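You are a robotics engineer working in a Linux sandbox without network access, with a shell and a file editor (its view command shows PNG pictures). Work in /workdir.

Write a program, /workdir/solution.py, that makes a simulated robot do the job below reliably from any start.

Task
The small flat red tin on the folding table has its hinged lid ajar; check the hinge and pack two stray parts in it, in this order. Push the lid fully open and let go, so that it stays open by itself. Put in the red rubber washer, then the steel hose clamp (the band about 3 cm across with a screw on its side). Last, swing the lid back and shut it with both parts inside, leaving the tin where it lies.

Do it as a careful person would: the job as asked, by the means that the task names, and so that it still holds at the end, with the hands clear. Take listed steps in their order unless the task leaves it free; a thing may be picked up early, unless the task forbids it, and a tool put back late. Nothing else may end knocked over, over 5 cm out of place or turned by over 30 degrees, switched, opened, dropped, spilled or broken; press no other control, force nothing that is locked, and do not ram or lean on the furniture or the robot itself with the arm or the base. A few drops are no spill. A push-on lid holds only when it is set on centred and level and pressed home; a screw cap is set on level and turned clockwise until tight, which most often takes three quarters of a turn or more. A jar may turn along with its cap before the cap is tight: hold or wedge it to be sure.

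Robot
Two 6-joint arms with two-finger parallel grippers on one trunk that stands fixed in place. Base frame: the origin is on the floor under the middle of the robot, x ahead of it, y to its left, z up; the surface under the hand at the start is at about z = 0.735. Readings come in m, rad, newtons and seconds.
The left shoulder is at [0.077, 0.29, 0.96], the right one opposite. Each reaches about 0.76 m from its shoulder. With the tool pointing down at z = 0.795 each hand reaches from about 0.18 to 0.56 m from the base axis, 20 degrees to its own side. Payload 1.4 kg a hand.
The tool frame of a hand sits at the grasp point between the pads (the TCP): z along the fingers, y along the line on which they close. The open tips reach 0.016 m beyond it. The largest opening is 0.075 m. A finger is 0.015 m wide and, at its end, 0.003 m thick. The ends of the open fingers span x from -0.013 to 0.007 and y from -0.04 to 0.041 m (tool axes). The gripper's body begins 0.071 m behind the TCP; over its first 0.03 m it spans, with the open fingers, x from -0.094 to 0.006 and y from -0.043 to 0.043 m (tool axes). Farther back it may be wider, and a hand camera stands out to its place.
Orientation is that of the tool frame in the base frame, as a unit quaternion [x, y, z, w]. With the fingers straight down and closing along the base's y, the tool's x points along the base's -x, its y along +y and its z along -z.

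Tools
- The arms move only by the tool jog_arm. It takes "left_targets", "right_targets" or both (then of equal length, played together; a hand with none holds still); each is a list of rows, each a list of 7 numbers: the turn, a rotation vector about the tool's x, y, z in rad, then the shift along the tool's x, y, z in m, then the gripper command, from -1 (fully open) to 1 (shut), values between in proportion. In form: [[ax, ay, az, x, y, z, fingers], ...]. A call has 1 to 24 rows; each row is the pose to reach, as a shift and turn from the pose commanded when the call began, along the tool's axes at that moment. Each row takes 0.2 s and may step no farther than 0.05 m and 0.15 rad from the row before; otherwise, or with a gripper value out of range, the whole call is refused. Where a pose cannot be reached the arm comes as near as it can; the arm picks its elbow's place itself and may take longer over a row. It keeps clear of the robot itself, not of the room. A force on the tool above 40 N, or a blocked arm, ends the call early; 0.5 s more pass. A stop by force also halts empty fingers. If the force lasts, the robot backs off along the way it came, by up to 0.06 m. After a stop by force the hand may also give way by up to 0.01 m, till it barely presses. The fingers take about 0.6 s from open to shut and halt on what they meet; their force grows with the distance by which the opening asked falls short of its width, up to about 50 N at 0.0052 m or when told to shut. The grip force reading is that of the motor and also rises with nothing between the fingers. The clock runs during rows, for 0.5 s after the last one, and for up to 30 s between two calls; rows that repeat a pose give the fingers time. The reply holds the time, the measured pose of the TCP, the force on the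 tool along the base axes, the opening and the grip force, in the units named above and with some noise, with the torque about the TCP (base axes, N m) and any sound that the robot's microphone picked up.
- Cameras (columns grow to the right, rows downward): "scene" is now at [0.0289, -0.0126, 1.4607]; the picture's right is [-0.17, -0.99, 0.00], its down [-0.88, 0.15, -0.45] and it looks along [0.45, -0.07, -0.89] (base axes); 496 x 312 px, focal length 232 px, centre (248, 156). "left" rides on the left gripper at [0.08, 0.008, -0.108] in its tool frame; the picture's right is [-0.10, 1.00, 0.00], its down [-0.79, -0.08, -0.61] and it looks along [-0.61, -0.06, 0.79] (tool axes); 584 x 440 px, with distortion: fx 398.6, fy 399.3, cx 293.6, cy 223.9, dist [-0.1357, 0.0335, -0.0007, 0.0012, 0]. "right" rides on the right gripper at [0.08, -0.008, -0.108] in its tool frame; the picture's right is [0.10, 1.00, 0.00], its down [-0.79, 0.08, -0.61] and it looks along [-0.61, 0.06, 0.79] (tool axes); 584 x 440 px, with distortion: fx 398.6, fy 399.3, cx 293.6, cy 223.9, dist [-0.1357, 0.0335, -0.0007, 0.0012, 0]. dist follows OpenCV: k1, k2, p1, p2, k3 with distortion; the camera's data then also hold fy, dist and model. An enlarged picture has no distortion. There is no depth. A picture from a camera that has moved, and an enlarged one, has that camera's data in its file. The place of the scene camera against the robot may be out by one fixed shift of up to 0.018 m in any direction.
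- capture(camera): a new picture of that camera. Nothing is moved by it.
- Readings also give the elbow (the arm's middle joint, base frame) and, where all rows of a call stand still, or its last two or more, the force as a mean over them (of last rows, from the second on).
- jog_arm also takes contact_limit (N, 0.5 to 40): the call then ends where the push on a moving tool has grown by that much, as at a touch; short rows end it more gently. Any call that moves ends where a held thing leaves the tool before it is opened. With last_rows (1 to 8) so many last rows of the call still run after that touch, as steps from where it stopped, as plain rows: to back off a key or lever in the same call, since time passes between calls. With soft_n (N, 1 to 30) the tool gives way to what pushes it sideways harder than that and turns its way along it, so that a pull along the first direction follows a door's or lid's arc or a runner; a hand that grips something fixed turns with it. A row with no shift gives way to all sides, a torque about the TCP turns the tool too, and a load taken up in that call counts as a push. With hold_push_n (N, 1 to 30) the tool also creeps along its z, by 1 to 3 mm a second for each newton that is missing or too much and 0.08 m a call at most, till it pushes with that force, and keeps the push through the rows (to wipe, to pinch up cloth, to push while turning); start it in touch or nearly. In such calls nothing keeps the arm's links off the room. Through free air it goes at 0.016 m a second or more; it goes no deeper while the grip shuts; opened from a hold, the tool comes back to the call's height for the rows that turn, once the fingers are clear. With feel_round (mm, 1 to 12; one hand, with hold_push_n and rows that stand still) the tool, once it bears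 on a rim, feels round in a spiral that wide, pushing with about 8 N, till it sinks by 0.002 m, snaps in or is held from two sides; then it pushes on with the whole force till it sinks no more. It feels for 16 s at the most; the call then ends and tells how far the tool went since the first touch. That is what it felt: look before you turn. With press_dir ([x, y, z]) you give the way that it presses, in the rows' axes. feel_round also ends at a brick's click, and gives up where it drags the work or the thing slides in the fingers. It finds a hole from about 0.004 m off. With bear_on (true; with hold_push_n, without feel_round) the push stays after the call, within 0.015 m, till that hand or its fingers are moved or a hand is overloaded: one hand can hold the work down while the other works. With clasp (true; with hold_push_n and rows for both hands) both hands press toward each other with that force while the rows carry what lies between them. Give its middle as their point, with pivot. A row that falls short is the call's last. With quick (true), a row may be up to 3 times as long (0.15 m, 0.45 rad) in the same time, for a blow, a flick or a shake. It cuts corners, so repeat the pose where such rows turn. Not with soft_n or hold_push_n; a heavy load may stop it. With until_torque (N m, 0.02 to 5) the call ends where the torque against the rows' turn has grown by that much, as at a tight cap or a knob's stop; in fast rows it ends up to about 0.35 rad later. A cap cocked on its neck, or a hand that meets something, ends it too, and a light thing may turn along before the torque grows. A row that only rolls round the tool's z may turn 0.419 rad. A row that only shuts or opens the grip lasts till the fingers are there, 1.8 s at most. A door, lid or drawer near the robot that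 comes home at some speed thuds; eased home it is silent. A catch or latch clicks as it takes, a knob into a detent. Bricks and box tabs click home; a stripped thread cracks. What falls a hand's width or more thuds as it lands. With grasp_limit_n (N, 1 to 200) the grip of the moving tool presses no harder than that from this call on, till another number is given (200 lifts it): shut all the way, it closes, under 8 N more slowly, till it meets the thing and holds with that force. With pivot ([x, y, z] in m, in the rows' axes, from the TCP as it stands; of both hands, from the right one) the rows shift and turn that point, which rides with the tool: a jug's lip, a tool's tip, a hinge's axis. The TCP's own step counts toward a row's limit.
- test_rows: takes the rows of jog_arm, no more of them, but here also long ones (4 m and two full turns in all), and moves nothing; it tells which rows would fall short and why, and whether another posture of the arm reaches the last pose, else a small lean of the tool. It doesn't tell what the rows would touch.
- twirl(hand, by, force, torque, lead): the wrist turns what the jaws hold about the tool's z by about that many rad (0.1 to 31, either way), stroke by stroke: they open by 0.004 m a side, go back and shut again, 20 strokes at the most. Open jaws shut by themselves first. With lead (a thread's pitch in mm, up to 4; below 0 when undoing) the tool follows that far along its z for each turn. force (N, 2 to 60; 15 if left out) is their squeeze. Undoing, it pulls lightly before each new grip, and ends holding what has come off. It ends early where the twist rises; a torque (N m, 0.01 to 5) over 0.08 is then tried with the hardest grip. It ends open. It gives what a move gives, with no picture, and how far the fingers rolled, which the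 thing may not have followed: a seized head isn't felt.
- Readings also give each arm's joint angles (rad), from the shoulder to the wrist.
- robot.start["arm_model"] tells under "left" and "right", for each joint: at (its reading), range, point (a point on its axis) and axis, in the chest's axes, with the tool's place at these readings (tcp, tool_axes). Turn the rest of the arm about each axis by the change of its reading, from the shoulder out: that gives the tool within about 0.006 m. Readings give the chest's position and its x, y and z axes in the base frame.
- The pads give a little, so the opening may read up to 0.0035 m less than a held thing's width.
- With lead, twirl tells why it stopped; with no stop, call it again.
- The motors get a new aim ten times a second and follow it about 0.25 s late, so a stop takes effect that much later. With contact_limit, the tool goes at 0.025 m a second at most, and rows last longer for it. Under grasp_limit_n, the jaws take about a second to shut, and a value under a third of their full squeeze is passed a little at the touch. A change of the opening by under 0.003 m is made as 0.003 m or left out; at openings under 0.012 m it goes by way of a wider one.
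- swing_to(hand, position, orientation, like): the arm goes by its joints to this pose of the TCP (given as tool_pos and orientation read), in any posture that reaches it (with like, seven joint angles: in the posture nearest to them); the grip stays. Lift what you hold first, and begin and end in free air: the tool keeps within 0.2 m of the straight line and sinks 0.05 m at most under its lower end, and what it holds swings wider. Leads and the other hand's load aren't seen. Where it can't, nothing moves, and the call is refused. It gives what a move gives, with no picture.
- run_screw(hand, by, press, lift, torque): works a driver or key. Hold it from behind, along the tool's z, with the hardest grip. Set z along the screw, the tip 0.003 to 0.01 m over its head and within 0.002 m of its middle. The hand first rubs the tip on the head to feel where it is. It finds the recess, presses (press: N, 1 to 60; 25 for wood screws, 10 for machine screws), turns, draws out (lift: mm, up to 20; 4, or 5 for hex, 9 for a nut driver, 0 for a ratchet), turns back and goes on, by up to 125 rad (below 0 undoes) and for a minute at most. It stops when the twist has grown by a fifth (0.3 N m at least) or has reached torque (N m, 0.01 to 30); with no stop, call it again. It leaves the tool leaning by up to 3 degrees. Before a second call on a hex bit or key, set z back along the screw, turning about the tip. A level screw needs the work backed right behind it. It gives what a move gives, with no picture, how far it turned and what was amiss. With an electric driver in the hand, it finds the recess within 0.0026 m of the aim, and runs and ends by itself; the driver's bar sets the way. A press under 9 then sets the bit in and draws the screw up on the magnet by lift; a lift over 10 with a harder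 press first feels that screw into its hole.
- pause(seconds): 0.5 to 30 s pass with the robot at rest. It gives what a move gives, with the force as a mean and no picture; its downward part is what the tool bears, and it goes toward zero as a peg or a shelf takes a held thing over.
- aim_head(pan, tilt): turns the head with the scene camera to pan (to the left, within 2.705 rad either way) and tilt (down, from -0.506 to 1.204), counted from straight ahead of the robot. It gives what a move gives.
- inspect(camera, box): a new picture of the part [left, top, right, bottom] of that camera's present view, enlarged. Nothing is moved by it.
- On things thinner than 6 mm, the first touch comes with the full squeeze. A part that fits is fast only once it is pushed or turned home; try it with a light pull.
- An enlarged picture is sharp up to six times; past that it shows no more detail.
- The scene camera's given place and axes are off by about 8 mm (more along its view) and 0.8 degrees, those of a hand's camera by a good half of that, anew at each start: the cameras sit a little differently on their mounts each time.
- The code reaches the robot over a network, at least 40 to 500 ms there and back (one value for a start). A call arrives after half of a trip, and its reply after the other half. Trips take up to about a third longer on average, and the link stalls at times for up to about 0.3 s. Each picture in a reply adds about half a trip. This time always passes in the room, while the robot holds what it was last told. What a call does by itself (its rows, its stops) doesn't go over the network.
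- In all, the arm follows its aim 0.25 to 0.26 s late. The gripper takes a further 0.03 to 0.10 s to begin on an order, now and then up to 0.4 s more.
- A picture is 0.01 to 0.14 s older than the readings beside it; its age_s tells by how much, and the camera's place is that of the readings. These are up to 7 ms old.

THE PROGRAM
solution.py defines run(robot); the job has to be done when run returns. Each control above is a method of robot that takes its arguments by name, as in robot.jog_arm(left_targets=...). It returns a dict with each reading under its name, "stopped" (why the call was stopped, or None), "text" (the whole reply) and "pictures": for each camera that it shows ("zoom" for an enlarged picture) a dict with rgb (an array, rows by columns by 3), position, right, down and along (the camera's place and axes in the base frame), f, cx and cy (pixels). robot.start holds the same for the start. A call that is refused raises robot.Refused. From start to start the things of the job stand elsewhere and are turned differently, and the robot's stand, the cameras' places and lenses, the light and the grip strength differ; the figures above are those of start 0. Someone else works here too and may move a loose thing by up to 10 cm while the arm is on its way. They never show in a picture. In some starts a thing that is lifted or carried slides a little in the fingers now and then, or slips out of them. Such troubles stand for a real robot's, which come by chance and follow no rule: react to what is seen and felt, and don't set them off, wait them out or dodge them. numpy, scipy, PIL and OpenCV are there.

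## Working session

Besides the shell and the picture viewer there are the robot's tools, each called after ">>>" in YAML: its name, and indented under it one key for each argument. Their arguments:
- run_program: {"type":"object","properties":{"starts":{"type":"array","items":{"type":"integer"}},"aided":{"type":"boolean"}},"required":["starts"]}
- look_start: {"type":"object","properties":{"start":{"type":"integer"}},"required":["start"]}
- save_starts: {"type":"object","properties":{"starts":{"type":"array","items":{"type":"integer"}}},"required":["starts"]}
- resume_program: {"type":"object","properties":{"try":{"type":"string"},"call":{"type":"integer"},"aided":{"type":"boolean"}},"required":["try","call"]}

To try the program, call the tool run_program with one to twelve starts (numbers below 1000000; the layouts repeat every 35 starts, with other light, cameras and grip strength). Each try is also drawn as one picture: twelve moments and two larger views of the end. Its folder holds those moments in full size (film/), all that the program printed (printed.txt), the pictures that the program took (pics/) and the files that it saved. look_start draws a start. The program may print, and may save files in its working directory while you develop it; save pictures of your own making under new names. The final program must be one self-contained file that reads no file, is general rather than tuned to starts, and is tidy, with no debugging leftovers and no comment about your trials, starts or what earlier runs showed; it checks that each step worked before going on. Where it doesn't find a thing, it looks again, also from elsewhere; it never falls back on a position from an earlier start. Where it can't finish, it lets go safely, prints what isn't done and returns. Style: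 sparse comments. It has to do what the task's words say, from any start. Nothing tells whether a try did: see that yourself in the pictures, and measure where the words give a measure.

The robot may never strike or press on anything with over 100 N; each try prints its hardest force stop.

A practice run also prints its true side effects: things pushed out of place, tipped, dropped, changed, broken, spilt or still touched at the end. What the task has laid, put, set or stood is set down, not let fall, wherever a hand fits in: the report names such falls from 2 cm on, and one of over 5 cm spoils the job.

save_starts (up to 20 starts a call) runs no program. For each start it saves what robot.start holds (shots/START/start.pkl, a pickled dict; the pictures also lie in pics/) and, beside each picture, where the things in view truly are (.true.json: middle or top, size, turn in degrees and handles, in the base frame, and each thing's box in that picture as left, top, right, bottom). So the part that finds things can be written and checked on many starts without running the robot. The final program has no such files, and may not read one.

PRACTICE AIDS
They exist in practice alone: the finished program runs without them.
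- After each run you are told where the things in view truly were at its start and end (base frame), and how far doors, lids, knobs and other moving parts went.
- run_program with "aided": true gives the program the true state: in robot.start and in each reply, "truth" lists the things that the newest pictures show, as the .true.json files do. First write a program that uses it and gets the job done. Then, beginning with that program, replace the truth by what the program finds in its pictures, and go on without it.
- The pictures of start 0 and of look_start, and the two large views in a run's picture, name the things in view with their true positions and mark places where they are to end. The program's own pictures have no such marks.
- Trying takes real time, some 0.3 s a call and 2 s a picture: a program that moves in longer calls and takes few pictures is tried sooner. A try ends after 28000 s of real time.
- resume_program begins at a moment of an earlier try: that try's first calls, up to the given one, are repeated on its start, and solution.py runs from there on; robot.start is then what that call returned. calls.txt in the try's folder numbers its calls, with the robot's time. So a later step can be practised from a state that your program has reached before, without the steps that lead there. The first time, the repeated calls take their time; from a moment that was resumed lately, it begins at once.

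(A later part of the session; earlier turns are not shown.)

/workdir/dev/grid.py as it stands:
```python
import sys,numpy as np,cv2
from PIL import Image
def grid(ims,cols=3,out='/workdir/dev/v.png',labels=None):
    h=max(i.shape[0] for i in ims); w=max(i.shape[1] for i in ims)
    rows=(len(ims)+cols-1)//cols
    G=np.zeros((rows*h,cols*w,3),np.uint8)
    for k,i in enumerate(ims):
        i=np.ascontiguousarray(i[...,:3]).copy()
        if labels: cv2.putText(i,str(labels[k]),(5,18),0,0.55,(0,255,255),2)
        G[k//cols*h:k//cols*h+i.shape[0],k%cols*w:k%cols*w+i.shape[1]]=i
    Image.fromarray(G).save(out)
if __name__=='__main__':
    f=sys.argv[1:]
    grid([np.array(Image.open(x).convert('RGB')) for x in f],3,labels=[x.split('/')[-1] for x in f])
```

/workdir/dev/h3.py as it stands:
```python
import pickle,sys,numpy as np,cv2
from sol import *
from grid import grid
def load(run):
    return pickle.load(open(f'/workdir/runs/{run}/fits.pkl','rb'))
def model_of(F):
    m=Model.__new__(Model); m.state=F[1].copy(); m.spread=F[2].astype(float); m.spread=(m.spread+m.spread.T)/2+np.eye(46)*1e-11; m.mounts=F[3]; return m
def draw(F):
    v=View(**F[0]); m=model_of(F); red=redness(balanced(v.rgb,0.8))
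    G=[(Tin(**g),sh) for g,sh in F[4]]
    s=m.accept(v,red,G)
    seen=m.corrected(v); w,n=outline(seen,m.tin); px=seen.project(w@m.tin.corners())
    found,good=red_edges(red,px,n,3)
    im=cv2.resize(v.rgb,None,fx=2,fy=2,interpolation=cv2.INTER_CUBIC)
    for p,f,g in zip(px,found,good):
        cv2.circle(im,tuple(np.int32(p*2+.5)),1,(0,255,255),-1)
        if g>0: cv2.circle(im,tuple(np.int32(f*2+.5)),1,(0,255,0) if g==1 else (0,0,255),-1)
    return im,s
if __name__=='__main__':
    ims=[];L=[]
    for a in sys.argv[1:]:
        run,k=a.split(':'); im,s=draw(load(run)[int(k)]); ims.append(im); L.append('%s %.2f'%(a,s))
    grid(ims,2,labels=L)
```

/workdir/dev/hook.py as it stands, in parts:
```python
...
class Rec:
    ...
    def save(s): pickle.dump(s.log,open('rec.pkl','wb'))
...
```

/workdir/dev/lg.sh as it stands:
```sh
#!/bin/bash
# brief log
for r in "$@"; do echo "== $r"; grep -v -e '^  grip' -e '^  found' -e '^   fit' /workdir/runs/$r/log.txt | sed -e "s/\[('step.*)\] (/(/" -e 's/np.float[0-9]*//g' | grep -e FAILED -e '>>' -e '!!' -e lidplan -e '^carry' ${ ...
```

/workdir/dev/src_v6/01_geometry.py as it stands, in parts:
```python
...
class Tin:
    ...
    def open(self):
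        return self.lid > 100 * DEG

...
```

```bash
cd /workdir/dev; grep -v -e '^  grip' /workdir/runs/034_start176/log.txt | cut -c1-220 | head -70; echo; EXTRA=check ./lg.sh 034_start168; ./lg.sh 034_start167 034_start171 034_start173 034_start174 034_start175 034_start177 034_start178 034_start179 034_start180 034_start181
```

```text
   fit scene [1.0, 0.74, 0.79, 0.83, 0.78, 1.0] (0.3599 0.0436 yaw 6.3 lid 45.4)
   fit scene [1.0, 1.0] (0.3607 0.0508 yaw 6.4 lid 44.3)
   fit left [0.97] (0.3475 0.0522 yaw 6.5 lid 44.5)
   fit left [0.99] (0.3459 0.0535 yaw 6.5 lid 44.3)
   fit left [1.0] (0.3452 0.0525 yaw 6.6 lid 44.4)
   fit left [1.0] (0.3441 0.0548 yaw 6.3 lid 44.2)
   fit left [0.96] (0.3445 0.0545 yaw 6.3 lid 44.6)
   fit scene [1.0, 1.0] (0.3461 0.0553 yaw 6.3 lid 44.3)
check t=33 call 18 (0.3461 0.0553 yaw 6.3 lid 44.3) TRUE (0.3550 0.0470 yaw 6.3 lid 44.7) n [  1 170   3] t0 h [ 51 187   4] t0
   fit right [0.96] (0.3550 0.0516 yaw 6.4 lid 44.3)
   fit right [0.92] (0.3564 0.0551 yaw 6.5 lid 44.1)
   fit right [1.0] (0.3562 0.0545 yaw 6.4 lid 44.1)
   fit right [0.89] (0.3566 0.0545 yaw 6.7 lid 44.0)
   fit right [0.81] (0.3559 0.0543 yaw 6.5 lid 44.1)
   fit scene [1.0, 1.0] (0.3556 0.0547 yaw 6.5 lid 44.1)
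check t=60 call 30 (0.3556 0.0547 yaw 6.5 lid 44.1) TRUE (0.3550 0.0470 yaw 6.3 lid 44.7) n [  1 170   3] t0 h [ 51 187   4] t0
   fit scene [1.0, 1.0] (0.3555 0.0548 yaw 6.5 lid 44.1)
check t=60 call 31 (0.3555 0.0548 yaw 6.5 lid 44.1) TRUE (0.3550 0.0470 yaw 6.3 lid 44.7) n [  1 170   3] t0 h [ 51 187   4] t0
  found washer  [(0.74, 0.87, (1, 170))] rival [(0.14, 0.27, (85, -10)), (0.13, 0.26, (85, -11))]
  found hose clamp  [(0.64, 0.64, (49, 186))] rival [(0.6, 0.6, (-3, 169)), (0.57, 0.57, (-3, 170))]
lidplan 44->130 c3.9 P l [-45 213] lean22@ 140 x@  60 H r [ -7 -32] lean47@ -63 x@-153
   fit right [1.0] (0.3552 0.0534 yaw 6.2 lid 44.0)
  settle right 40 [[0.2, -0.2, -3.1], [-3.2, -1.2, -5.8], [-0.7, -1.5, -1.7], [-0.9, 0.6, -0.7]]
  press right 4.5 [-0.9  0.3 -1.9] (0.3550 0.0470 yaw 6.3 lid 44.7) n [  1 170   3] t0 h [ 51 187   4] t0
   fit left [0.0] (0.3552 0.0534 yaw 6.2 lid 44.0)
   fit scene [0.0] (0.3552 0.0534 yaw 6.2 lid 44.0)
  !! call 51 heard: thud
  >> tin moved [-1.   5.   2.3] call 51 ['go_in', 'glide', 'follow', 'follow', 'jog']
  >> holder moved [ 4.  -5.4 -9.8] call 51
  >> holder moved [ 0.4 -1.  -1.7] call 52
  settle left 51 [[-1.5, 4.3, -5.0], [-0.8, 2.6, -3.8], [1.0, -0.4, 1.2], [0.3, -1.5, -0.3], [-0.4, 1.3, -0.1]]
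  >> holder moved [-0.6 -0.2 -1. ] call 59
   fit scene [1.0, 1.0] (0.3552 0.0576 yaw 9.2 lid 0.2)
check t=147 call 67 (0.3552 0.0576 yaw 9.2 lid 0.2) TRUE (0.3540 0.0520 yaw 8.6 lid 0.1) n [  8 165   3] t0 h [ 59 179   4] t0
   fit scene [1.0, 1.0] (0.3551 0.0583 yaw 9.2 lid 0.3)
check t=147 call 68 (0.3551 0.0583 yaw 9.2 lid 0.3) TRUE (0.3540 0.0520 yaw 8.6 lid 0.1) n [  8 165   3] t0 h [ 59 179   4] t0
  found washer  [(0.86, 0.87, (8, 165))] rival [(0.07, 0.28, (141, -72)), (0.0, 0.24, (57, -26))]
  found hose clamp  [(0.71, 0.59, (57, 179))] rival [(0.59, 0.59, (4, 165)), (0.42, 0.42, (72, 260))]
lidplan 0->130 c108.8 P r [-43  61] lean51@-105 x@ 171 H l [14 -2] lean54@  56 x@ 146
FAILED 73 Failed('there is no room for the hands at the lid') [('step', 1418), ('swing_lid', 1297)] (0.3540 0.0520 yaw 8.6 lid 0.1) n [  8 165   3] t0 h [ 59 179   4] t0
   fit scene [1.0, 1.0] (0.3550 0.0584 yaw 9.2 lid 0.3)
check t=147 call 74 (0.3550 0.0584 yaw 9.2 lid 0.3) TRUE (0.3540 0.0520 yaw 8.6 lid 0.1) n [  8 165   3] t0 h [ 59 179   4] t0
  found washer  [(0.85, 0.86, (8, 165))] rival [(0.0, 0.24, (57, -26)), (0.0, 0.23, (-5, 7))]
  found hose clamp  [(0.72, 0.6, (57, 179))] rival [(0.61, 0.61, (4, 165)), (0.58, 0.58, (5, 164))]
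lidplan 0->130 c109.5 P r [-45  92] lean49@-106 x@ 172 H l [ 26 -10] lean54@  59 x@ 137
FAILED 79 Failed('there is no room for the hands at the lid') [('step', 1418), ('swing_lid', 1297)] (0.3540 0.0520 yaw 8.6 lid 0.1) n [  8 165   3] t0 h [ 59 179   4] t0
   fit scene [1.0, 1.0] (0.3549 0.0583 yaw 9.2 lid 0.2)
check t=147 call 80 (0.3549 0.0583 yaw 9.2 lid 0.2) TRUE (0.3540 0.0520 yaw 8.6 lid 0.1) n [  8 165   3] t0 h [ 59 179   4] t0
  found washer  [(0.86, 0.87, (8, 165))] rival [(0.07, 0.28, (139, -72)), (0.0, 0.21, (-20, -5))]
  found hose clamp  [(0.71, 0.59, (57, 179))] rival [(0.59, 0.59, (4, 165)), (0.57, 0.57, (5, 164))]
lidplan 0->130 c111.0 P r [-32 220] lean42@-107 x@ 174 H l [61 -1] lean38@  47 x@ 139
FAILED 85 Failed('there is no room for the hands at the lid') [('step', 1418), ('swing_lid', 1297)] (0.3540 0.0520 yaw 8.6 lid 0.1) n [  8 165   3] t0 h [ 59 179   4] t0
   fit scene [1.0, 1.0] (0.3548 0.0582 yaw 9.2 lid 0.2)
check t=147 call 86 (0.3548 0.0582 yaw 9.2 lid 0.2) TRUE (0.3540 0.0520 yaw 8.6 lid 0.1) n [  8 165   3] t0 h [ 59 179   4] t0
  found washer  [(0.86, 0.87, (8, 165))] rival [(0.06, 0.27, (140, -72)), (0.0, 0.22, (58, -25))]
  found hose clamp  [(0.72, 0.6, (57, 179))] rival [(0.62, 0.62, (4, 165)), (0.59, 0.59, (4, 165))]
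lidplan 0->130 c109.1 P r [-45 178] lean44@-106 x@ 172 H l [31 -6] lean53@  57 x@ 135
FAILED 91 Failed('there is no room for the hands at the lid') [('step', 1418), ('swing_lid', 1297)] (0.3540 0.0520 yaw 8.6 lid 0.1) n [  8 165   3] t0 h [ 59 179   4] t0
   fit scene [1.0, 1.0] (0.3548 0.0580 yaw 9.2 lid 0.2)
check t=147 call 92 (0.3548 0.0580 yaw 9.2 lid 0.2) TRUE (0.3540 0.0520 yaw 8.6 lid 0.1) n [  8 165   3] t0 h [ 59 179   4] t0
  found washer  [(0.86, 0.87, (8, 165))] rival [(0.07, 0.28, (139, -72)), (0.0, 0.17, (206, -90))]
  found hose clamp  [(0.77, 0.65, (57, 179))] rival [(0.61, 0.61, (4, 165)), (0.59, 0.59, (4, 165))]
lidplan 0->130 c110.3 P r [-44  50] lean52@-104 x@ 171 H l [61 -5] lean42@  50 x@ 139
FAILED 97 Failed('there is no room for the hands at the lid') [('step', 1418), ('swing_lid', 1297)] (0.3540 0.0520 yaw 8.6 lid 0.1) n [  8 165   3] t0 h [ 59 179   4] t0
   fit scene [1.0, 1.0] (0.3547 0.0579 yaw 9.2 lid 0.3)
check t=147 call 98 (0.3547 0.0579 yaw 9.2 lid 0.3) TRUE (0.3540 0.0520 yaw 8.6 lid 0.1) n [  8 165   3] t0 h [ 59 179   4] t0
  found washer  [(0.85, 0.86, (8, 164))] rival [(0.0, 0.17, (206, -90)), (0.0, 0.23, (58, 28))]
  found hose clamp  [(0.74, 0.62, (57, 179))] rival [(0.6, 0.6, (4, 165)), (0.59, 0.59, (4, 165))]
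lidplan 0->130 c109.0 P r [-45 192] lean43@-107 x@ 172 H l [31  0] lean53@  56 x@ 134
FAILED 103 Failed('there is no room for the hands at the lid') [('step', 1418), ('swing_lid', 1297)] (0.3540 0.0520 yaw 8.6 lid 0.1) n [  8 165   3] t0 h [ 59 179   4] t0

== 034_start168
check t=35 call 18 (0.3655 0.0398 yaw -89.7 lid 44.2) TRUE (0.3620 0.0380 yaw -90.0 lid 44.7) n [-47 109   3] t0 h [-107  -35    4] t0
FAILED 27 Failed('the right arm did not reach its posture') (0.3620 0.0380 yaw -90.0 lid 44.7) n [-47 109   3] t0 h [-107  -35    4] t0
check t=93 call 45 (0.3656 0.0398 yaw -89.7 lid 44.3) TRUE (0.3620 0.0380 yaw -90.0 lid 44.7) n [-47 109   3] t0 h [-107  -35    4] t0
FAILED 54 Failed('the right arm did not reach its posture') (0.3620 0.0380 yaw -90.0 lid 44.7) n [-47 109   3] t0 h [-107  -35    4] t0
check t=150 call 72 (0.3655 0.0397 yaw -89.7 lid 44.2) TRUE (0.3620 0.0380 yaw -90.0 lid 44.7) n [-47 109   3] t0 h [-107  -35    4] t0
check t=178 call 84 (0.3553 0.0399 yaw -90.0 lid 44.3) TRUE (0.3620 0.0380 yaw -90.0 lid 44.7) n [-47 109   3] t0 h [-107  -35    4] t0
check t=179 call 86 (0.3555 0.0397 yaw -90.0 lid 44.3) TRUE (0.3620 0.0380 yaw -90.0 lid 44.7) n [-47 109   3] t0 h [-107  -35    4] t0
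lidplan 44->130 c2.4 P r [4 4] lean39@ -46 x@  11 H l [-48 -33] lean47@-167 x@ -77
  >> tin moved [2.  0.  1.1] call 109 ['swing_lid', 'push_lid', 'follow', 'follow', 'jog']
check t=264 call 117 (0.3550 0.0388 yaw -88.5 lid 128.8) TRUE (0.3640 0.0380 yaw -88.3 lid 130.0) n [-44 108   3] t0 h [-108  -34    4] t0
check t=264 call 118 (0.3555 0.0391 yaw -88.5 lid 128.9) TRUE (0.3640 0.0380 yaw -88.3 lid 130.0) n [-44 108   3] t0 h [-108  -34    4] t0
carry washer c6.7 left z [-0.09 -0.15 -0.98] y [-0.87  0.5   0.  ] [-0.94  0.34  0.  ] to [-24.  -8.   4.]
check t=335 call 156 (0.3557 0.0370 yaw -89.4 lid 127.4) TRUE (0.3640 0.0370 yaw -89.4 lid 127.7) n [-23  -9   7] t0 h [-108  -36    4] t0
carry hose clamp c1.7 left z [ 0.  0. -1.] y [ 0.98 -0.17  0.  ] [ 0.77 -0.64  0.  ] to [24.  2.  4.]
FAILED 173 Failed('the hose clamp is not in the fingers') (0.3640 0.0370 yaw -89.4 lid 127.7) n [-23  -9   7] t0 h [-87  25   4] t0
check t=373 call 178 (0.3565 0.0384 yaw -89.4 lid 127.5) TRUE (0.3640 0.0370 yaw -89.4 lid 127.7) n [-23  -9   7] t0 h [-87  25   4] t0
carry hose clamp c3.9 left z [ 0.17 -0.47 -0.87] y [0.94 0.34 0.  ] [0.5  0.87 0.  ] to [24.  2.  4.]
check t=416 call 203 (0.3563 0.0375 yaw -89.4 lid 127.7) TRUE (0.3640 0.0370 yaw -89.4 lid 127.7) n [-23  -9   7] t0 h [22  1  8] t0
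lidplan 128->55 c0.5 P l [-11   0] lean42@ 154 x@  -6 H r [ -2 -18] lean37@ -50 x@  15
check t=501 call 234 (0.3575 0.0375 yaw -89.3 lid 56.8) TRUE (0.3650 0.0370 yaw -88.9 lid 57.2) n [-23  -9   7] t0 h [22  1  8] t0
check t=501 call 235 (0.3581 0.0379 yaw -89.3 lid 56.7) TRUE (0.3650 0.0370 yaw -88.9 lid 57.2) n [-23  -9   7] t0 h [22  1  8] t0
lidplan 57->0 c0.0 P r [0 0] lean 6@ -61 x@-125 H -
  !! call 242 heard: thud
check t=533 call 247 (0.3569 0.0389 yaw -89.3 lid 0.0) TRUE (0.3650 0.0370 yaw -88.9 lid -0.0) n [-23 -10   7] t0 h [22  1  8] t0
check t=533 call 248 (0.3571 0.0385 yaw -89.3 lid 0.0) TRUE (0.3650 0.0370 yaw -88.9 lid -0.0) n [-23 -10   7] t0 h [22  1  8] t0
== 034_start167
lidplan 44->130 c2.3 P l [  2 159] lean40@-169 x@  97 H r [ 48 -33] lean34@ -34 x@-124
carry washer c0.8 left z [ 0.06 -0.16 -0.98] y [0.94 0.34 0.  ] [ 1. -0.  0.] to [-24.   2.   4.]
carry hose clamp c2.2 left z [ 0.25 -0.43 -0.87] y [0.87 0.5  0.  ] [ 0.98 -0.17  0.  ] to [24. -8.  4.]
  >> tin moved [-2.   3.   2.1] call 108 ['pack', 'carry', 'follow', 'follow', 'jog']
lidplan 129->55 c0.4 P l [4 0] lean39@ 105 x@-140 H r [ -5 -16] lean42@-133 x@ 159
lidplan 55->0 c0.0 P r [0 0] lean23@ -64 x@ -55 H -
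  !! call 157 heard: thud
== 034_start171
lidplan 45->130 c3.0 P l [ 2 49] lean13@-102 x@ 103 H r [ 53 -35] lean50@  28 x@ 118
carry washer c0.7 left z [ 0.  0. -1.] y [-0.64  0.77  0.  ] [-0.5   0.87  0.  ] to [24.  2.  4.]
carry hose clamp c1.2 left z [ 0.17  0.   -0.98] y [0. 1. 0.] [-0.17  0.98  0.  ] to [-24.   2.   4.]
lidplan 130->55 c0.4 P r [8 0] lean37@ 114 x@ -17 H l [ 35 -16] lean45@ -35 x@  31
lidplan 56->0 c0.0 P l [0 0] lean36@  34 x@  84 H -
  !! call 157 heard: thud
== 034_start173
lidplan 44->130 c4.2 P r [-1  0] lean31@ -56 x@-177 H l [-58 -29] lean44@ 145 x@  55
carry washer c0.9 right z [-0.06  0.16 -0.98] y [-0.94 -0.34  0.  ] [-1.  0.  0.] to [-24.  -8.   4.]
carry hose clamp c2.9 left z [ 0.38 -0.32 -0.87] y [0.64 0.77 0.  ] [0.98 0.17 0.  ] to [24.  2.  4.]
FAILED 112 Failed('the hose clamp is not where it was') (0.4250 -0.0830 yaw -4.6 lid 130.0) n [-23  -7   7] t0 h [-29 104   4] t0
carry hose clamp c5.6 left z [-0.   -0.64 -0.77] y [ 1. -0.  0.] [ 1. -0.  0.] to [24.  2.  4.]
lidplan 130->55 c1.5 P l [-32   0] lean38@  69 x@-103 H r [-59 -12] lean34@-129 x@ -39
  >> tin moved [2. 1. 0.] call 157 ['g', 'press', 'follow', 'follow', 'jog']
lidplan 55->0 c0.0 P l [0 0] lean27@ 114 x@-161 H -
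  !! call 185 heard: thud
== 034_start174
lidplan 45->130 c2.1 P l [5 0] lean40@-132 x@  20 H r [ 46 -34] lean43@ -19 x@  71
carry washer c0.7 left z [ 0.13 -0.11 -0.98] y [0.64 0.77 0.  ] [0.94 0.34 0.  ] to [-24.  -8.   4.]
carry hose clamp c0.9 right z [ 0.  0. -1.] y [-0.5  -0.87  0.  ] [-0.94 -0.34  0.  ] to [24. -8.  4.]
lidplan 130->55 c2.4 P r [-12   7] lean43@  74 x@  -6 H l [-14 -34] lean26@ -45 x@  45
lidplan 54->0 c0.0 P l [0 0] lean32@ -32 x@  23 H -
  !! call 156 heard: thud
== 034_start175
carry hose clamp c2.0 left z [ 0.22 -0.26 -0.94] y [0.77 0.64 0.  ] [0.77 0.64 0.  ] to [-120.   75.    0.]
FAILED 41 Failed('the hose clamp is not where it was') (0.5090 -0.0130 yaw -4.0 lid 44.7) n [ -1 132   3] t0 h [19 64  4] t0
carry hose clamp c4.0 left z [-0.   -0.34 -0.94] y [ 1. -0.  0.] [0.98 0.17 0.  ] to [-60. 150.   0.]
lidplan 44->130 c4.9 P r [-24   0] lean50@ -79 x@-168 H l [-60 -18] lean56@ 134 x@  44
carry washer c1.8 left z [-0.17 -0.47 -0.87] y [ 0.94 -0.34  0.  ] [ 0.98 -0.17  0.  ] to [-24.   2.   4.]
carry hose clamp c2.1 left z [ 0.43 -0.25 -0.87] y [0.5  0.87 0.  ] [0.94 0.34 0.  ] to [24. -8.  4.]
lidplan 129->55 c0.8 P l [-7  8] lean39@  88 x@-138 H r [-40 -19] lean35@-136 x@ 166
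lidplan 57->0 c0.0 P l [0 0] lean35@ 161 x@-177 H -
  !! call 206 heard: thud
== 034_start177
carry washer c1.1 left z [ 0.  0. -1.] y [-0.34  0.94  0.  ] [-0.5   0.87  0.  ] to [-60. 150.   0.]
lidplan 45->130 c4.0 P r [ 3 76] lean31@ -63 x@-176 H l [-57 -19] lean42@ 154 x@  62
carry washer c1.1 right z [-0.06  0.16 -0.98] y [-0.94 -0.34  0.  ] [-1.  0.  0.] to [-24.  -8.   4.]
carry hose clamp c4.0 right z [-0.06  0.34 -0.94] y [-0.98 -0.17  0.  ] [-1.  0.  0.] to [24.  2.  4.]
lidplan 130->55 c1.9 P l [-27   0] lean44@  76 x@ 172 H r [-59 -18] lean31@-138 x@ -48
lidplan 54->0 c0.0 P l [0 0] lean32@-174 x@-137 H -
== 034_start178
carry hose clamp c1.7 left z [ 0.  0. -1.] y [0. 1. 0.] [-0.17  0.98  0.  ] to [-15. 150.   0.]
lidplan 44->130 c8.0 P r [21  1] lean40@ -57 x@-167 H l [-58 -19] lean43@ 150 x@  93
  >> tin moved [1.  2.  1.7] call 83 ['swing_lid', 'push_lid', 'follow', 'follow', 'jog']
carry washer c1.2 left z [ 0.17 -0.3  -0.94] y [0.87 0.5  0.  ] [ 1. -0.  0.] to [-24.   2.   4.]
carry hose clamp c2.0 right z [-0.15  0.09 -0.98] y [-0.5  -0.87  0.  ] [-1.  0.  0.] to [24.  2.  4.]
lidplan 130->55 c2.3 P l [-29   0] lean42@  52 x@-101 H r [-59 -21] lean25@-119 x@ -32
  >> tin moved [1. 2. 0.] call 166 ['g', 'press', 'follow', 'follow', 'jog']
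lidplan 55->0 c0.0 P l [0 0] lean22@  80 x@ 155 H -
  !! call 191 heard: thud
== 034_start179
lidplan 44->130 c2.0 P r [ -6 313] lean26@  -9 x@  82 H l [-51 -32] lean37@-154 x@ -64
carry washer c0.7 right z [-0.13  0.11 -0.98] y [-0.64 -0.77  0.  ] [-0.77 -0.64  0.  ] to [-24.  -8.   4.]
carry hose clamp c1.1 left z [ 0.16  0.06 -0.98] y [-0.34  0.94  0.  ] [0.34 0.94 0.  ] to [24. -8.  4.]
lidplan 130->55 c0.4 P r [-3  0] lean40@  64 x@ -30 H l [ -4 -15] lean44@-128 x@ 160
lidplan 54->0 c0.0 P r [0 0] lean23@  42 x@  51 H -
  !! call 164 heard: thud
== 034_start180
lidplan 44->130 c4.0 P r [-1 31] lean31@ -60 x@-177 H l [-58 -20] lean45@ 151 x@  60
carry washer c2.2 left z [-0.   -0.5  -0.87] y [ 1. -0.  0.] [ 0.98 -0.17  0.  ] to [-24.   2.   4.]
carry hose clamp c2.3 right z [ 0.26  0.22 -0.94] y [-0.64  0.77  0.  ] [-0.98  0.17  0.  ] to [24.  2.  4.]
lidplan 130->55 c1.6 P l [-33   0] lean41@  79 x@ 177 H r [-58 -22] lean31@-143 x@ -53
  >> tin moved [2. 1. 0.] call 146 ['g', 'press', 'follow', 'follow', 'jog']
lidplan 56->0 c0.0 P r [0 0] lean22@-107 x@ -71 H -
  !! call 174 heard: thud
== 034_start181
lidplan 45->130 c4.1 P r [-5  1] lean26@ -51 x@ 140 H l [-58 -29] lean37@ 150 x@  58
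carry washer c0.7 right z [-0.06  0.16 -0.98] y [-0.94 -0.34  0.  ] [-0.98 -0.17  0.  ] to [-24.  -8.   4.]
carry hose clamp c1.3 right z [ 0.06  0.16 -0.98] y [-0.94  0.34  0.  ] [-0.98 -0.17  0.  ] to [24.  2.  4.]
lidplan 130->55 c2.3 P l [-11  61] lean38@  80 x@-133 H r [ 25 -35] lean13@-123 x@ 147
lidplan 54->0 c0.0 P l [0 0] lean29@ 130 x@-151 H -
  !! call 166 heard: thud
```

View /workdir/runs/034_start176/film.png

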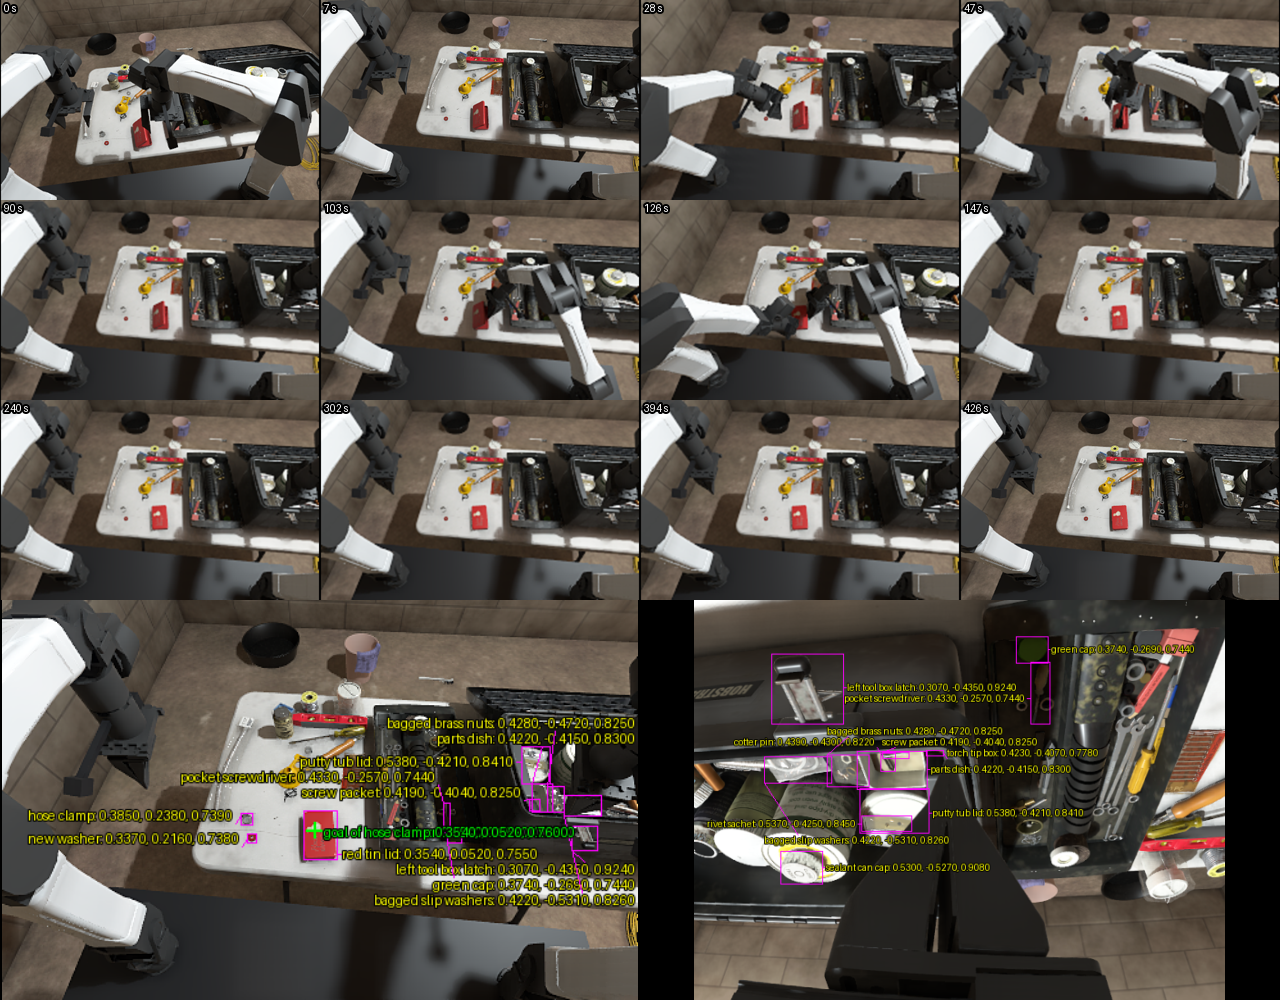

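```bash
cd /workdir/dev; cat t24.py; python t24.py 034_start176:34:60 | cut -c1-220; sed -n 36,62p /workdir/runs/034_start176/calls.txt | cut -c1-200; ls /workdir/runs/034_start176/pics | sed -n 1,200p | grep png | tr '\n' ' '; ls /workdir/runs/034_start176/film
```

```text
import numpy; numpy.set_printoptions(linewidth=250,precision=1,suppress=True)
import pickle,sys
from sol import *
from h3 import load,model_of
for a in sys.argv[1:]:
    r,c0,c1=a.split(':'); M=pickle.load(open(f'/workdir/runs/{r}/moves.pkl','rb')); F=load(r); mod=model_of(F[int(__import__("os").environ.get("K",-1))])
    print(r)
    for m in M:
        if int(c0)<=m['call']<=int(c1):
            T=lambda q: mod.true_links(m['name'],q)[:2]; tip=lambda q: mod.tin.local(T(q)[0]+TIP*T(q)[1][:,2])*1e3
            print(m['call'],m['who'][-3:],len(m['path']),'from',tip(m['q0']),'aim',tip(m['path'][-1]),'got',tip(m['q']),'F',np.array(m['F']),'y',mod.tin.axes.T@T(m['q'])[1][:,1]*10)
034_start176
38 ['hold_tin', 'line_up', 'travel'] 18 from [-111.8 -380.4  271.5] aim [  9.3 -74.9  71. ] got [ 10.8 -76.4  76.1] F [-6.2 -1.   2.3] y [-3.   6.3  7.2]
40 ['hold_tin', 'go_in', 'glide'] 6 from [ 10.8 -76.4  76.1] aim [ -9.5 -36.7  30.1] got [ -9.4 -37.1  26.9] F [-0.6 -0.2  2. ] y [-2.8  6.3  7.2]
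41 ['settle', 'settle', 'glide'] 1 from [ -9.4 -37.1  26.9] aim [ -9.5 -36.7  30.1] got [-13.  -37.4  24.3] F [ 8.8  3.  -3. ] y [-2.7  6.3  7.3]
42 ['settle', 'settle', 'glide'] 1 from [-13.  -37.4  24.3] aim [ -9.5 -36.7  30.1] got [-10.6 -38.1  28.5] F [-2.2 -1.5 -1.7] y [-2.7  6.3  7.3]
43 ['settle', 'settle', 'glide'] 1 from [-10.6 -38.1  28.5] aim [ -9.5 -36.7  30.1] got [-10.3 -35.9  29.5] F [ 9.   1.9 -3.9] y [-2.8  6.2  7.3]
44 ['swing_lid', 'hold_tin', 'glide'] 2 from [-10.3 -35.9  29.5] aim [ -9.5 -36.7  25.1] got [ -7.3 -36.2  27.4] F [-2.6 -1.   1.9] y [-2.9  6.2  7.2]
45 ['hold_tin', 'g', 'press'] 11 from [ -7.3 -36.2  27.4] aim [ -8.  -44.8   0.5] got [-10.4 -36.2  18.2] F [-4.3 -1.2  6. ] y [-2.9  6.2  7.3]
48 ['push_lid', 'line_up', 'travel'] 25 from [-14.6 291.  267. ] aim [-65.  -28.3  87. ] got [-65.8 -24.   89.3] F [ 0.6 -0.3  2.7] y [ 7.9 -5.4  3. ]
51 ['push_lid', 'go_in', 'glide'] 6 from [-65.8 -24.   89.3] aim [-48.  -35.   29.8] got [-48.9 -30.2  24.8] F [ 0.1 -1.3 -0.5] y [ 7.9 -5.5  2.8]
52 ['settle', 'settle', 'glide'] 1 from [-48.9 -30.2  24.8] aim [-48.  -35.   29.8] got [-48.4 -32.1  26. ] F [-1.3  1.1 -1.8] y [ 7.9 -5.4  2.9]
53 ['settle', 'settle', 'glide'] 1 from [-48.4 -32.1  26. ] aim [-48.  -35.   29.8] got [-47.  -35.6  31.1] F [ 0.1 -0.4 -2.3] y [ 7.9 -5.4  3. ]
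54 ['settle', 'settle', 'glide'] 1 from [-47.  -35.6  31.1] aim [-48.  -35.   29.8] got [-47.9 -36.6  29.5] F [-0.8  3.9  1.9] y [ 7.8 -5.4  3. ]
55 ['settle', 'settle', 'glide'] 1 from [-47.9 -36.6  29.5] aim [-48.  -35.   29.8] got [-48.1 -33.6  29.7] F [ 0.6  0.3 -0.1] y [ 7.9 -5.4  3. ]
56 ['step', 'swing_lid', 'push_lid'] 8 from [-48.1 -33.6  29.7] aim [-47.1 -19.5  57.9] got [-47.4 -21.7  58.3] F [ 1.  -3.  -1.6] y [ 7.9 -5.2  3.3]
57 ['step', 'swing_lid', 'push_lid'] 6 from [-47.4 -21.7  58.3] aim [-45.9   3.2  75.6] got [-46.6   1.2  77.5] F [ 1.3 -3.4 -0.2] y [ 7.9 -4.9  3.6]
59 ['step', 'swing_lid', 'push_lid'] 30 from [-46.6   1.2  77.5] aim [-42.4  67.4  68.6] got [-43.8  65.8  72. ] F [ 1.4 -2.2 -0.2] y [ 7.9 -4.1  4.5]
60 ['swing_lid', 'push_lid', 'glide'] 3 from [-43.8  65.8  72. ] aim [-43.1  55.7  79.6] got [-45.4  52.6  79.6] F [-3.5  3.8  0.8] y [ 7.9 -4.1  4.5]
36 60.9 s inspect
37 89.7 s jog_arm
38 94.4 s jog_arm
39 94.5 s capture
40 96.7 s jog_arm
41 97.5 s jog_arm
42 98.3 s jog_arm
43 99.0 s jog_arm
44 100.0 s jog_arm
45 102.8 s jog_arm
46 104.4 s jog_arm
47 110.2 s jog_arm
48 111.2 s jog_arm
49 111.2 s capture
50 111.4 s inspect
51 113.6 s jog_arm
52 114.4 s jog_arm
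53 115.2 s jog_arm
54 116.0 s jog_arm
55 116.8 s jog_arm
56 119.0 s jog_arm
57 121.0 s jog_arm
58 126.4 s jog_arm
59 128.2 s jog_arm
60 129.6 s jog_arm
61 131.6 s jog_arm
62 137.2 s jog_arm
000_left.png 000_right.png 000_scene.png 005_scene.png 006_zoom.png 007_zoom.png 009_left.png 012_left.png 015_left.png 017_left.png 020_left.png 022_zoom.png 025_right.png 027_right.png 030_right.png 032_right.png 035_right.png 038_zoom.png 039_zoom.png 040_zoom.png 041_zoom.png 042_zoom.png 043_zoom.png 044_zoom.png 048_right.png 061_left.png 062_zoom.png 083_zoom.png 084_zoom.png 085_zoom.png 086_zoom.png 087_zoom.png 088_zoom.png 089_zoom.png 090_zoom.png 092_zoom.png 093_zoom.png 094_zoom.png 095_zoom.png 096_zoom.png 097_zoom.png 099_zoom.png 100_zoom.png 101_zoom.png 102_zoom.png 103_zoom.png 104_zoom.png 106_zoom.png 107_zoom.png 108_zoom.png 109_zoom.png 110_zoom.png 111_zoom.png 113_zoom.png 114_zoom.png 115_zoom.png 116_zoom.png 117_zoom.png 118_zoom.png 120_zoom.png 121_zoom.png 122_zoom.png 123_zoom.png 124_zoom.png 125_zoom.png 127_zoom.png 128_zoom.png 129_zoom.png 130_zoom.png 131_zoom.png 132_zoom.png 134_zoom.png 135_zoom.png 136_zoom.png 137_zoom.png 138_zoom.png 139_zoom.png 141_zoom.png 142_zoom.png 143_zoom.png 144_zoom.png 145_zoom.png 146_zoom.png 148_zoom.png 149_zoom.png 150_zoom.png 151_zoom.png 152_zoom.png 00_0s.png
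01_7s.png
02_28s.png
03_47s.png
04_90s.png
05_103s.png
06_126s.png
07_147s.png
08_240s.png
09_302s.png
10_394s.png
11_426s.png
```

```bash
cd /workdir/dev; cat src/01_geometry.py; sed -n 80,140p hook.py
```

```text
"""Open the small red tin, pack the washer and the hose clamp in it, and shut it.

The tin is lighter than its hinge is stiff, so one hand holds it down while the other pushes the lid.
The tin's known outline also serves to calibrate the arms and the cameras.
"""
from contextlib import suppress
from copy import deepcopy
from dataclasses import dataclass, replace
from itertools import permutations, product

import cv2
import numpy as np
from scipy.ndimage import distance_transform_edt, map_coordinates
from scipy.optimize import least_squares
from scipy.spatial.distance import cdist
from scipy.spatial.transform import Rotation

TABLE = 0.735
UP = np.array([0.0, 0.0, 1.0])
DOWN = np.diag([-1.0, 1.0, -1.0])
DEG = np.pi / 180
SIDES = {"left": -1, "right": 1}


class Failed(Exception):
    pass


def turn(vector):
    return Rotation.from_rotvec(np.reshape(vector, (-1, 3))).as_matrix().reshape(*np.shape(vector), 3)


def turn_of(matrix):
    return Rotation.from_matrix(matrix).as_rotvec()


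def dot(a, b):
    return (a * b).sum(-1)


def norm(a):
    return np.linalg.norm(a, axis=-1)


def placed(points, p, R):
    return points @ np.swapaxes(R, -1, -2) + np.asarray(p)[..., None, :]


# ---------------------------------------------------------------- arm and hand geometry

WRIST = np.array([-0.044, 0.0, -0.1663])
UPPER_ARM, FOREARM, CRANK, NECK = 0.264, 0.2523, 0.2402, 0.074
JOINT_LOW = np.array([-1.0, -1.45, 0.50, -1.48, 0.10, -2.0])
JOINT_HIGH = np.array([1.6, 1.95, 2.90, 1.48, 3.04, 2.0])
PARKED = np.array([-0.15, 0.0, 1.65, 1.4, 1.57, 0.0])
DECK_EDGE = np.array([0.14, 0.893])
TIP, WIDEST = 0.0157, 0.075
# x, y, depth behind the fingertips, radius
HAND_BALLS = np.array(
    [[-0.002, 0, 0.008, 0.009], [-0.002, 0, 0.026, 0.011], [-0.017, 0, 0.028, 0.011], [-0.008, 0, 0.052, 0.021],
     [-0.035, 0, 0.055, 0.021], *[[x, y, 0.088, 0.026] for x in (-0.012, -0.044, -0.076) for y in (-0.021, 0.021)],
     [-0.044, 0, 0.12, 0.034], [-0.044, 0, 0.15, 0.034], [-0.044, 0, 0.182, 0.036], [0.005, 0, 0.162, 0.016],
     [0.045, 0, 0.15, 0.016], [0.088, 0, 0.134, 0.025]]) * [1, 1, -1, 1] + [0, 0, TIP, 0]
BALL_RADII = np.r_[HAND_BALLS[:, 3], 0.052, 0.052, 0.042, 0.042, 0.058, 0.058, 0.058]
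# The robot keeps a wider berth round its wrist motors.
GUARD_RADII = BALL_RADII + 0.02 * (np.arange(len(BALL_RADII)) == len(HAND_BALLS))


def shoulder(side):
    return np.array([0.06, -0.3 * side, 0.96])


def joints_for(side, p, R):
    w = p + R @ WRIST - shoulder(side)
    azimuth = np.arctan2(w[..., 1], w[..., 0])
    out = np.stack([np.cos(azimuth), np.sin(azimuth), 0 * azimuth], -1)
    z = R[..., 2]
    pitch = np.arctan2(dot(z, out), z[..., 2]) % (2 * np.pi)
    sway = np.arcsin(np.clip(dot(z, np.cross(UP, out)), -1, 1))
    a, b = norm(w[..., :2]) - 0.02 - NECK * np.sin(pitch), w[..., 2] - NECK * np.cos(pitch)
    bend = np.arccos(np.clip((a * a + b * b - UPPER_ARM**2 - FOREARM**2) / (2 * UPPER_ARM * FOREARM), -1, 1))
    lift = np.arctan2(a, b) - np.arctan2(FOREARM * np.sin(bend), UPPER_ARM + FOREARM * np.cos(bend))
    unrolled = np.cos(pitch)[..., None] * out - np.sin(pitch)[..., None] * UP
    roll = np.arctan2(-dot(unrolled, R[..., 1]), dot(unrolled, R[..., 0]))
    return np.stack([side * azimuth, lift, bend + CRANK, pitch - lift - bend - CRANK,
                     np.pi / 2 - side * sway, side * roll], -1)


def links(side, q):
    """The tool's place and axes, and points along the arm from the wrist motor to the elbow."""
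    azimuth = side * q[..., 0]
    out = np.stack([np.cos(azimuth), np.sin(azimuth), 0 * azimuth], -1)

    def along(angle):
        return np.sin(angle)[..., None] * out + np.cos(angle)[..., None] * UP

    pitch = q[..., 1] + q[..., 2] + q[..., 3]
    elbow = shoulder(side) + 0.02 * out + UPPER_ARM * along(q[..., 1])
    knuckle = elbow + FOREARM * along(q[..., 1] + q[..., 2] - CRANK)
    wrist = knuckle + NECK * along(pitch)
    sway, roll = side * (np.pi / 2 - q[..., 4, None]), side * q[..., 5, None]
    z = np.cos(sway) * along(pitch) + np.sin(sway) * np.cross(UP, out)
    unrolled = along(pitch + np.pi / 2)
    x = np.cos(roll) * unrolled + np.sin(roll) * np.cross(z, unrolled)
    R = np.stack([x, np.cross(z, x), z], -1)
    corner = elbow + FOREARM * np.sin(CRANK) * along(q[..., 1] + q[..., 2] - np.pi / 2)
    chain = [wrist - 0.04 * unrolled, *np.linspace(knuckle, corner, 5), elbow]
    return wrist - R @ WRIST, R, np.stack(chain, -2)


def arm_balls(p, R, chain):
    return np.concatenate([placed(HAND_BALLS[:, :3], p, R), chain], -2)


def ball_gaps(some, others, radii):
    flat, shape = others.reshape(-1, 3), others.shape[:-1]
    return np.array([((cdist(balls, flat) - radii[:, None]).min(0).reshape(shape) - radii).min((-2, -1)) for balls in some])


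def joint_room(q):
    return np.minimum(q - JOINT_LOW, JOINT_HIGH - q).min(-1)


def finger_thickness(depth):
    return np.interp(depth, [0, 0.028, 0.068], [0.0028, 0.0077, 0.026])


def finger_heel(depth):
    return np.interp(depth, [0, 0.052, 0.066], [-0.0042, -0.05, -0.092])


def finger_edges(length, step):
    """Points along the four long edges of the shut fingers, counted from their tips."""
    return np.array([[x, s * finger_thickness(depth), -depth] for depth in np.arange(0, length, step)
                     for x in (0.0065, finger_heel(depth)) for s in (-1, 1)])


def finger_points(opening, outside=True):
    """Points on the two fingers' outer or inner faces, by turns."""
    points = []
    for depth in np.r_[0:0.03:0.003, 0.03:0.08:0.008]:
        for x in np.linspace(0.0065, finger_heel(depth), 3 + int(depth / 0.012)):
            y = opening / 2 + outside * finger_thickness(depth)
            points += [[x, -y, TIP - depth], [x, y, TIP - depth]]
    return np.array(points)


def hand_shape(opening):
    """Points on and between the fingers and on their rails, then balls for motor and camera; and all their radii."""
    rails = product(np.linspace(-0.094, 0.006, 7), np.linspace(-0.044, 0.044, 5), [TIP - 0.087, TIP - 0.105])
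    fingers = [finger_points(opening) * [1, share, 1] for share in ([1, 0.6, 0.2] if opening else [1])]
    points = np.vstack([*fingers, list(rails)])
    return np.vstack([points, HAND_BALLS[11:, :3]]), np.r_[np.zeros(len(points)), HAND_BALLS[11:, 3]]


def leaning(settings):
    """Tool axes from rows that begin with the lean about x and y and the turn about the vertical."""
    return turn(settings[..., :3] * [1, 1, 0]) @ turn(settings[..., :3] * UP) @ DOWN


# ---------------------------------------------------------------- the tin
# Its frame: origin under its middle, x along the hinge, y toward the hinge.

TIN_HALF, TIN_HEIGHT, TIN_FLOOR, TIN_CORNER = np.array([0.060, 0.036]), 0.018, 0.004, 0.008
HINGE, LID_LENGTH, LID_INSIDE, LID_OUTSIDE = np.array([0.0, 0.037, 0.019]), 0.074, -0.005, 0.003
FULLY_OPEN = 130 * DEG
BACK_OFF, LOOK_FROM, LEAD_IN = 0.06, 0.04, 0.012


def rounded_ring(half, inset, z):
    angle = (np.arange(4)[:, None] * np.pi / 2 + np.linspace(0, np.pi / 2, 5)).ravel()
    corner = np.repeat([[1, 1], [-1, 1], [-1, -1], [1, -1]], 5, 0) * (half - TIN_CORNER)
    return np.c_[corner + (TIN_CORNER - inset) * np.c_[np.cos(angle), np.sin(angle)], np.full(20, z)]


BODY_POINTS = np.vstack([rounded_ring(TIN_HALF, i, z) for i, z in [(0.0018, 0), (0, 0.0018), (0, TIN_HEIGHT)]])
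LID_POINTS = np.vstack([rounded_ring(TIN_HALF + 0.0008, i, z)
                        for i, z in [(0, 0.0142), (0, 0.0197), (0.0007, 0.0213), (0.0023, 0.022)]])


def lid_axes(angle):
    """Rows: along the hinge, from the hinge to the free edge, out of the lid's top."""
    c, s = np.cos(angle), np.sin(angle)
    return np.array([[1, 0, 0], [0, -c, s], [0, s, c]])


def box_distance(*beyond):
    """The distance from a box, negative inside it, given how far a point lies beyond it along each axis."""
    return np.sqrt((np.maximum(beyond, 0) ** 2).sum(0)) + np.minimum(np.max(beyond, 0), 0)


def beyond_wall(points):
    return box_distance(*(np.abs(points[..., k]) - TIN_HALF[k] + TIN_CORNER for k in range(2))) - TIN_CORNER


def wall_distance(points):
    return np.hypot(beyond_wall(points), np.maximum(points[..., 2] - TIN_HEIGHT, 0))


def lid_distance(points, first, last):
    """Distance to the space that the lid sweeps between two angles."""
    x, y, z = np.moveaxis(points - HINGE, -1, 0)
    radius, angle = np.hypot(y, z), (np.arctan2(z, -y) + np.pi / 2) % (2 * np.pi) - np.pi / 2
    off = angle - np.clip(angle, min(first, last), max(first, last))
    r, n = radius * np.cos(off), radius * np.sin(off)
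    return box_distance(np.abs(x) - TIN_HALF[0] - 0.001, np.maximum(r - LID_LENGTH, -r),
                        np.maximum(n - LID_OUTSIDE, LID_INSIDE - n))


@dataclass
class Tin:
    x: float
    y: float
    yaw: float
    lid: float

    @property
    def origin(self):
        return np.array([self.x, self.y, TABLE])

    @property
    def axes(self):
        return turn(UP * self.yaw)

    @property
    def opened_wide(self):
        return self.lid > 100 * DEG

    def world(self, points):
        return points @ self.axes.T + self.origin

    def local(self, points):
        return (points - self.origin) @ self.axes

    def corners(self):
        return self.world(np.vstack([BODY_POINTS, (LID_POINTS - HINGE) @ turn([-self.lid, 0, 0]).T + HINGE]))


@dataclass
class Part:
    """A ring that lies flat. Its place is under its middle; facing is the direction of what sticks out of it."""
    name: str
    red: bool
    bore: float
    radius: float
    reach: float
    height: float
    jaws: float
    place: np.ndarray = None
    facing: float = 0.0
    packed: bool = False

    def distance(self, points):
        x, y, z = np.moveaxis(points - self.place, -1, 0)
        return np.hypot(np.maximum(np.hypot(x, y) - self.reach, 0), np.maximum(z - self.height, 0))
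wrap(Job,'check_tin',lambda s,o: LOG('check t=%.0f call %d'%(s.robot.last['time_s'],len(s.robot.log)-1),ts(s.model.tin),'TRUE',state(s.robot)))
_step=Job.step
def step(s):
    try: _step(s)
    except Exception as e:
        LOG('FAILED',len(s.robot.log)-1,repr(e),[(f.name,f.lineno) for f in traceback.extract_tb(e.__traceback__)[1:]],state(s.robot)); raise
Job.step=step
MOVES=[]; FITS=[]
_follow=Arm.follow
def follow(s,path,pressing=False,**k):
    q0,c0=s.q.copy(),s.command.copy(); h0=s.other.pose[0]
    try: _follow(s,path,pressing,**k)
    finally:
        if s.other.engaged and norm(s.other.pose[0]-h0)>0.0012: LOG('  >> holder moved',np.round((s.other.pose[0]-h0)@s.model.tin.axes*1e3,1),'call',len(s.robot.log)-1)
        o=s.robot.last; MOVES.append(dict(call=len(s.robot.log)-1,name=s.name,q0=q0,c0=c0,path=np.array(path),q=s.q.copy(),c=s.command.copy(),pressing=pressing,F=o[s.name+'_force'],T=o[s.name+'_torque'],who=[f.name for f in traceback.extract_stack()[-6:-1]]))
Arm.follow=follow
_settle=Arm.settle
def settle(s,p,R,*a,**k):
    n=len(MOVES)
    try: _settle(s,p,R,*a,**k)
    finally:
        if len(MOVES)-n>=3: LOG('  settle',s.name,MOVES[n-1]['call'],[np.round((s.model.true_links(s.name,m['q'])[0]-p)*1e3,1).tolist() for m in MOVES[n-1:]])
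Arm.settle=settle
_acc2=Model.accept
def _accept2(self,view,red,guesses):
    FITS.append((vd(view),self.state.copy(),self.spread.astype(np.float32),self.mounts,[(g.__dict__,sh) for g,sh in guesses],dict(REC[0].T) if REC else None)); return _acc2(self,view,red,guesses)
Model.accept=_accept2
REC=[]
_run=run
def run(robot):
    r=Rec(robot); t=time.process_time(); REC.append(r)
    try: _run(r)
    finally: pickle.dump(MOVES,open('moves.pkl','wb')); pickle.dump(FITS,open('fits.pkl','wb')); print('t %.0f cpu %.0f calls %d'%(r.last['time_s'],time.process_time()-t,len(r.log)))
```

```bash
cd /workdir/dev; python - <<'E'
from PIL import Image
d='/workdir/runs/034_start176/'
ims=[Image.open(d+f).convert('RGB') for f in ['pics/048_right.png','pics/061_left.png','pics/062_zoom.png','film/06_126s.png']]
print([i.size for i in ims])
W=Image.new('RGB',(1400,1000))
for k,i in enumerate(ims):
    s=min(700/i.size[0],500/i.size[1]); W.paste(i.resize((int(i.size[0]*s),int(i.size[1]*s))),(k%2*700,k//2*500))
W.save('v.png')
E
cat h3.py | head -40
```

```text
[(584, 440), (584, 440), (496, 312), (640, 400)]
import pickle,sys,numpy as np,cv2
from sol import *
from grid import grid
def load(run):
    return pickle.load(open(f'/workdir/runs/{run}/fits.pkl','rb'))
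def model_of(F):
    m=Model.__new__(Model); m.state=F[1].copy(); m.spread=F[2].astype(float); m.spread=(m.spread+m.spread.T)/2+np.eye(46)*1e-11; m.mounts=F[3]; return m
def draw(F):
    v=View(**F[0]); m=model_of(F); red=redness(balanced(v.rgb,0.8))
    G=[(Tin(**g),sh) for g,sh in F[4]]
    s=m.accept(v,red,G)
    seen=m.corrected(v); w,n=outline(seen,m.tin); px=seen.project(w@m.tin.corners())
    found,good=red_edges(red,px,n,3)
    im=cv2.resize(v.rgb,None,fx=2,fy=2,interpolation=cv2.INTER_CUBIC)
    for p,f,g in zip(px,found,good):
        cv2.circle(im,tuple(np.int32(p*2+.5)),1,(0,255,255),-1)
        if g>0: cv2.circle(im,tuple(np.int32(f*2+.5)),1,(0,255,0) if g==1 else (0,0,255),-1)
    return im,s
if __name__=='__main__':
    ims=[];L=[]
    for a in sys.argv[1:]:
        run,k=a.split(':'); im,s=draw(load(run)[int(k)]); ims.append(im); L.append('%s %.2f'%(a,s))
    grid(ims,2,labels=L)
```

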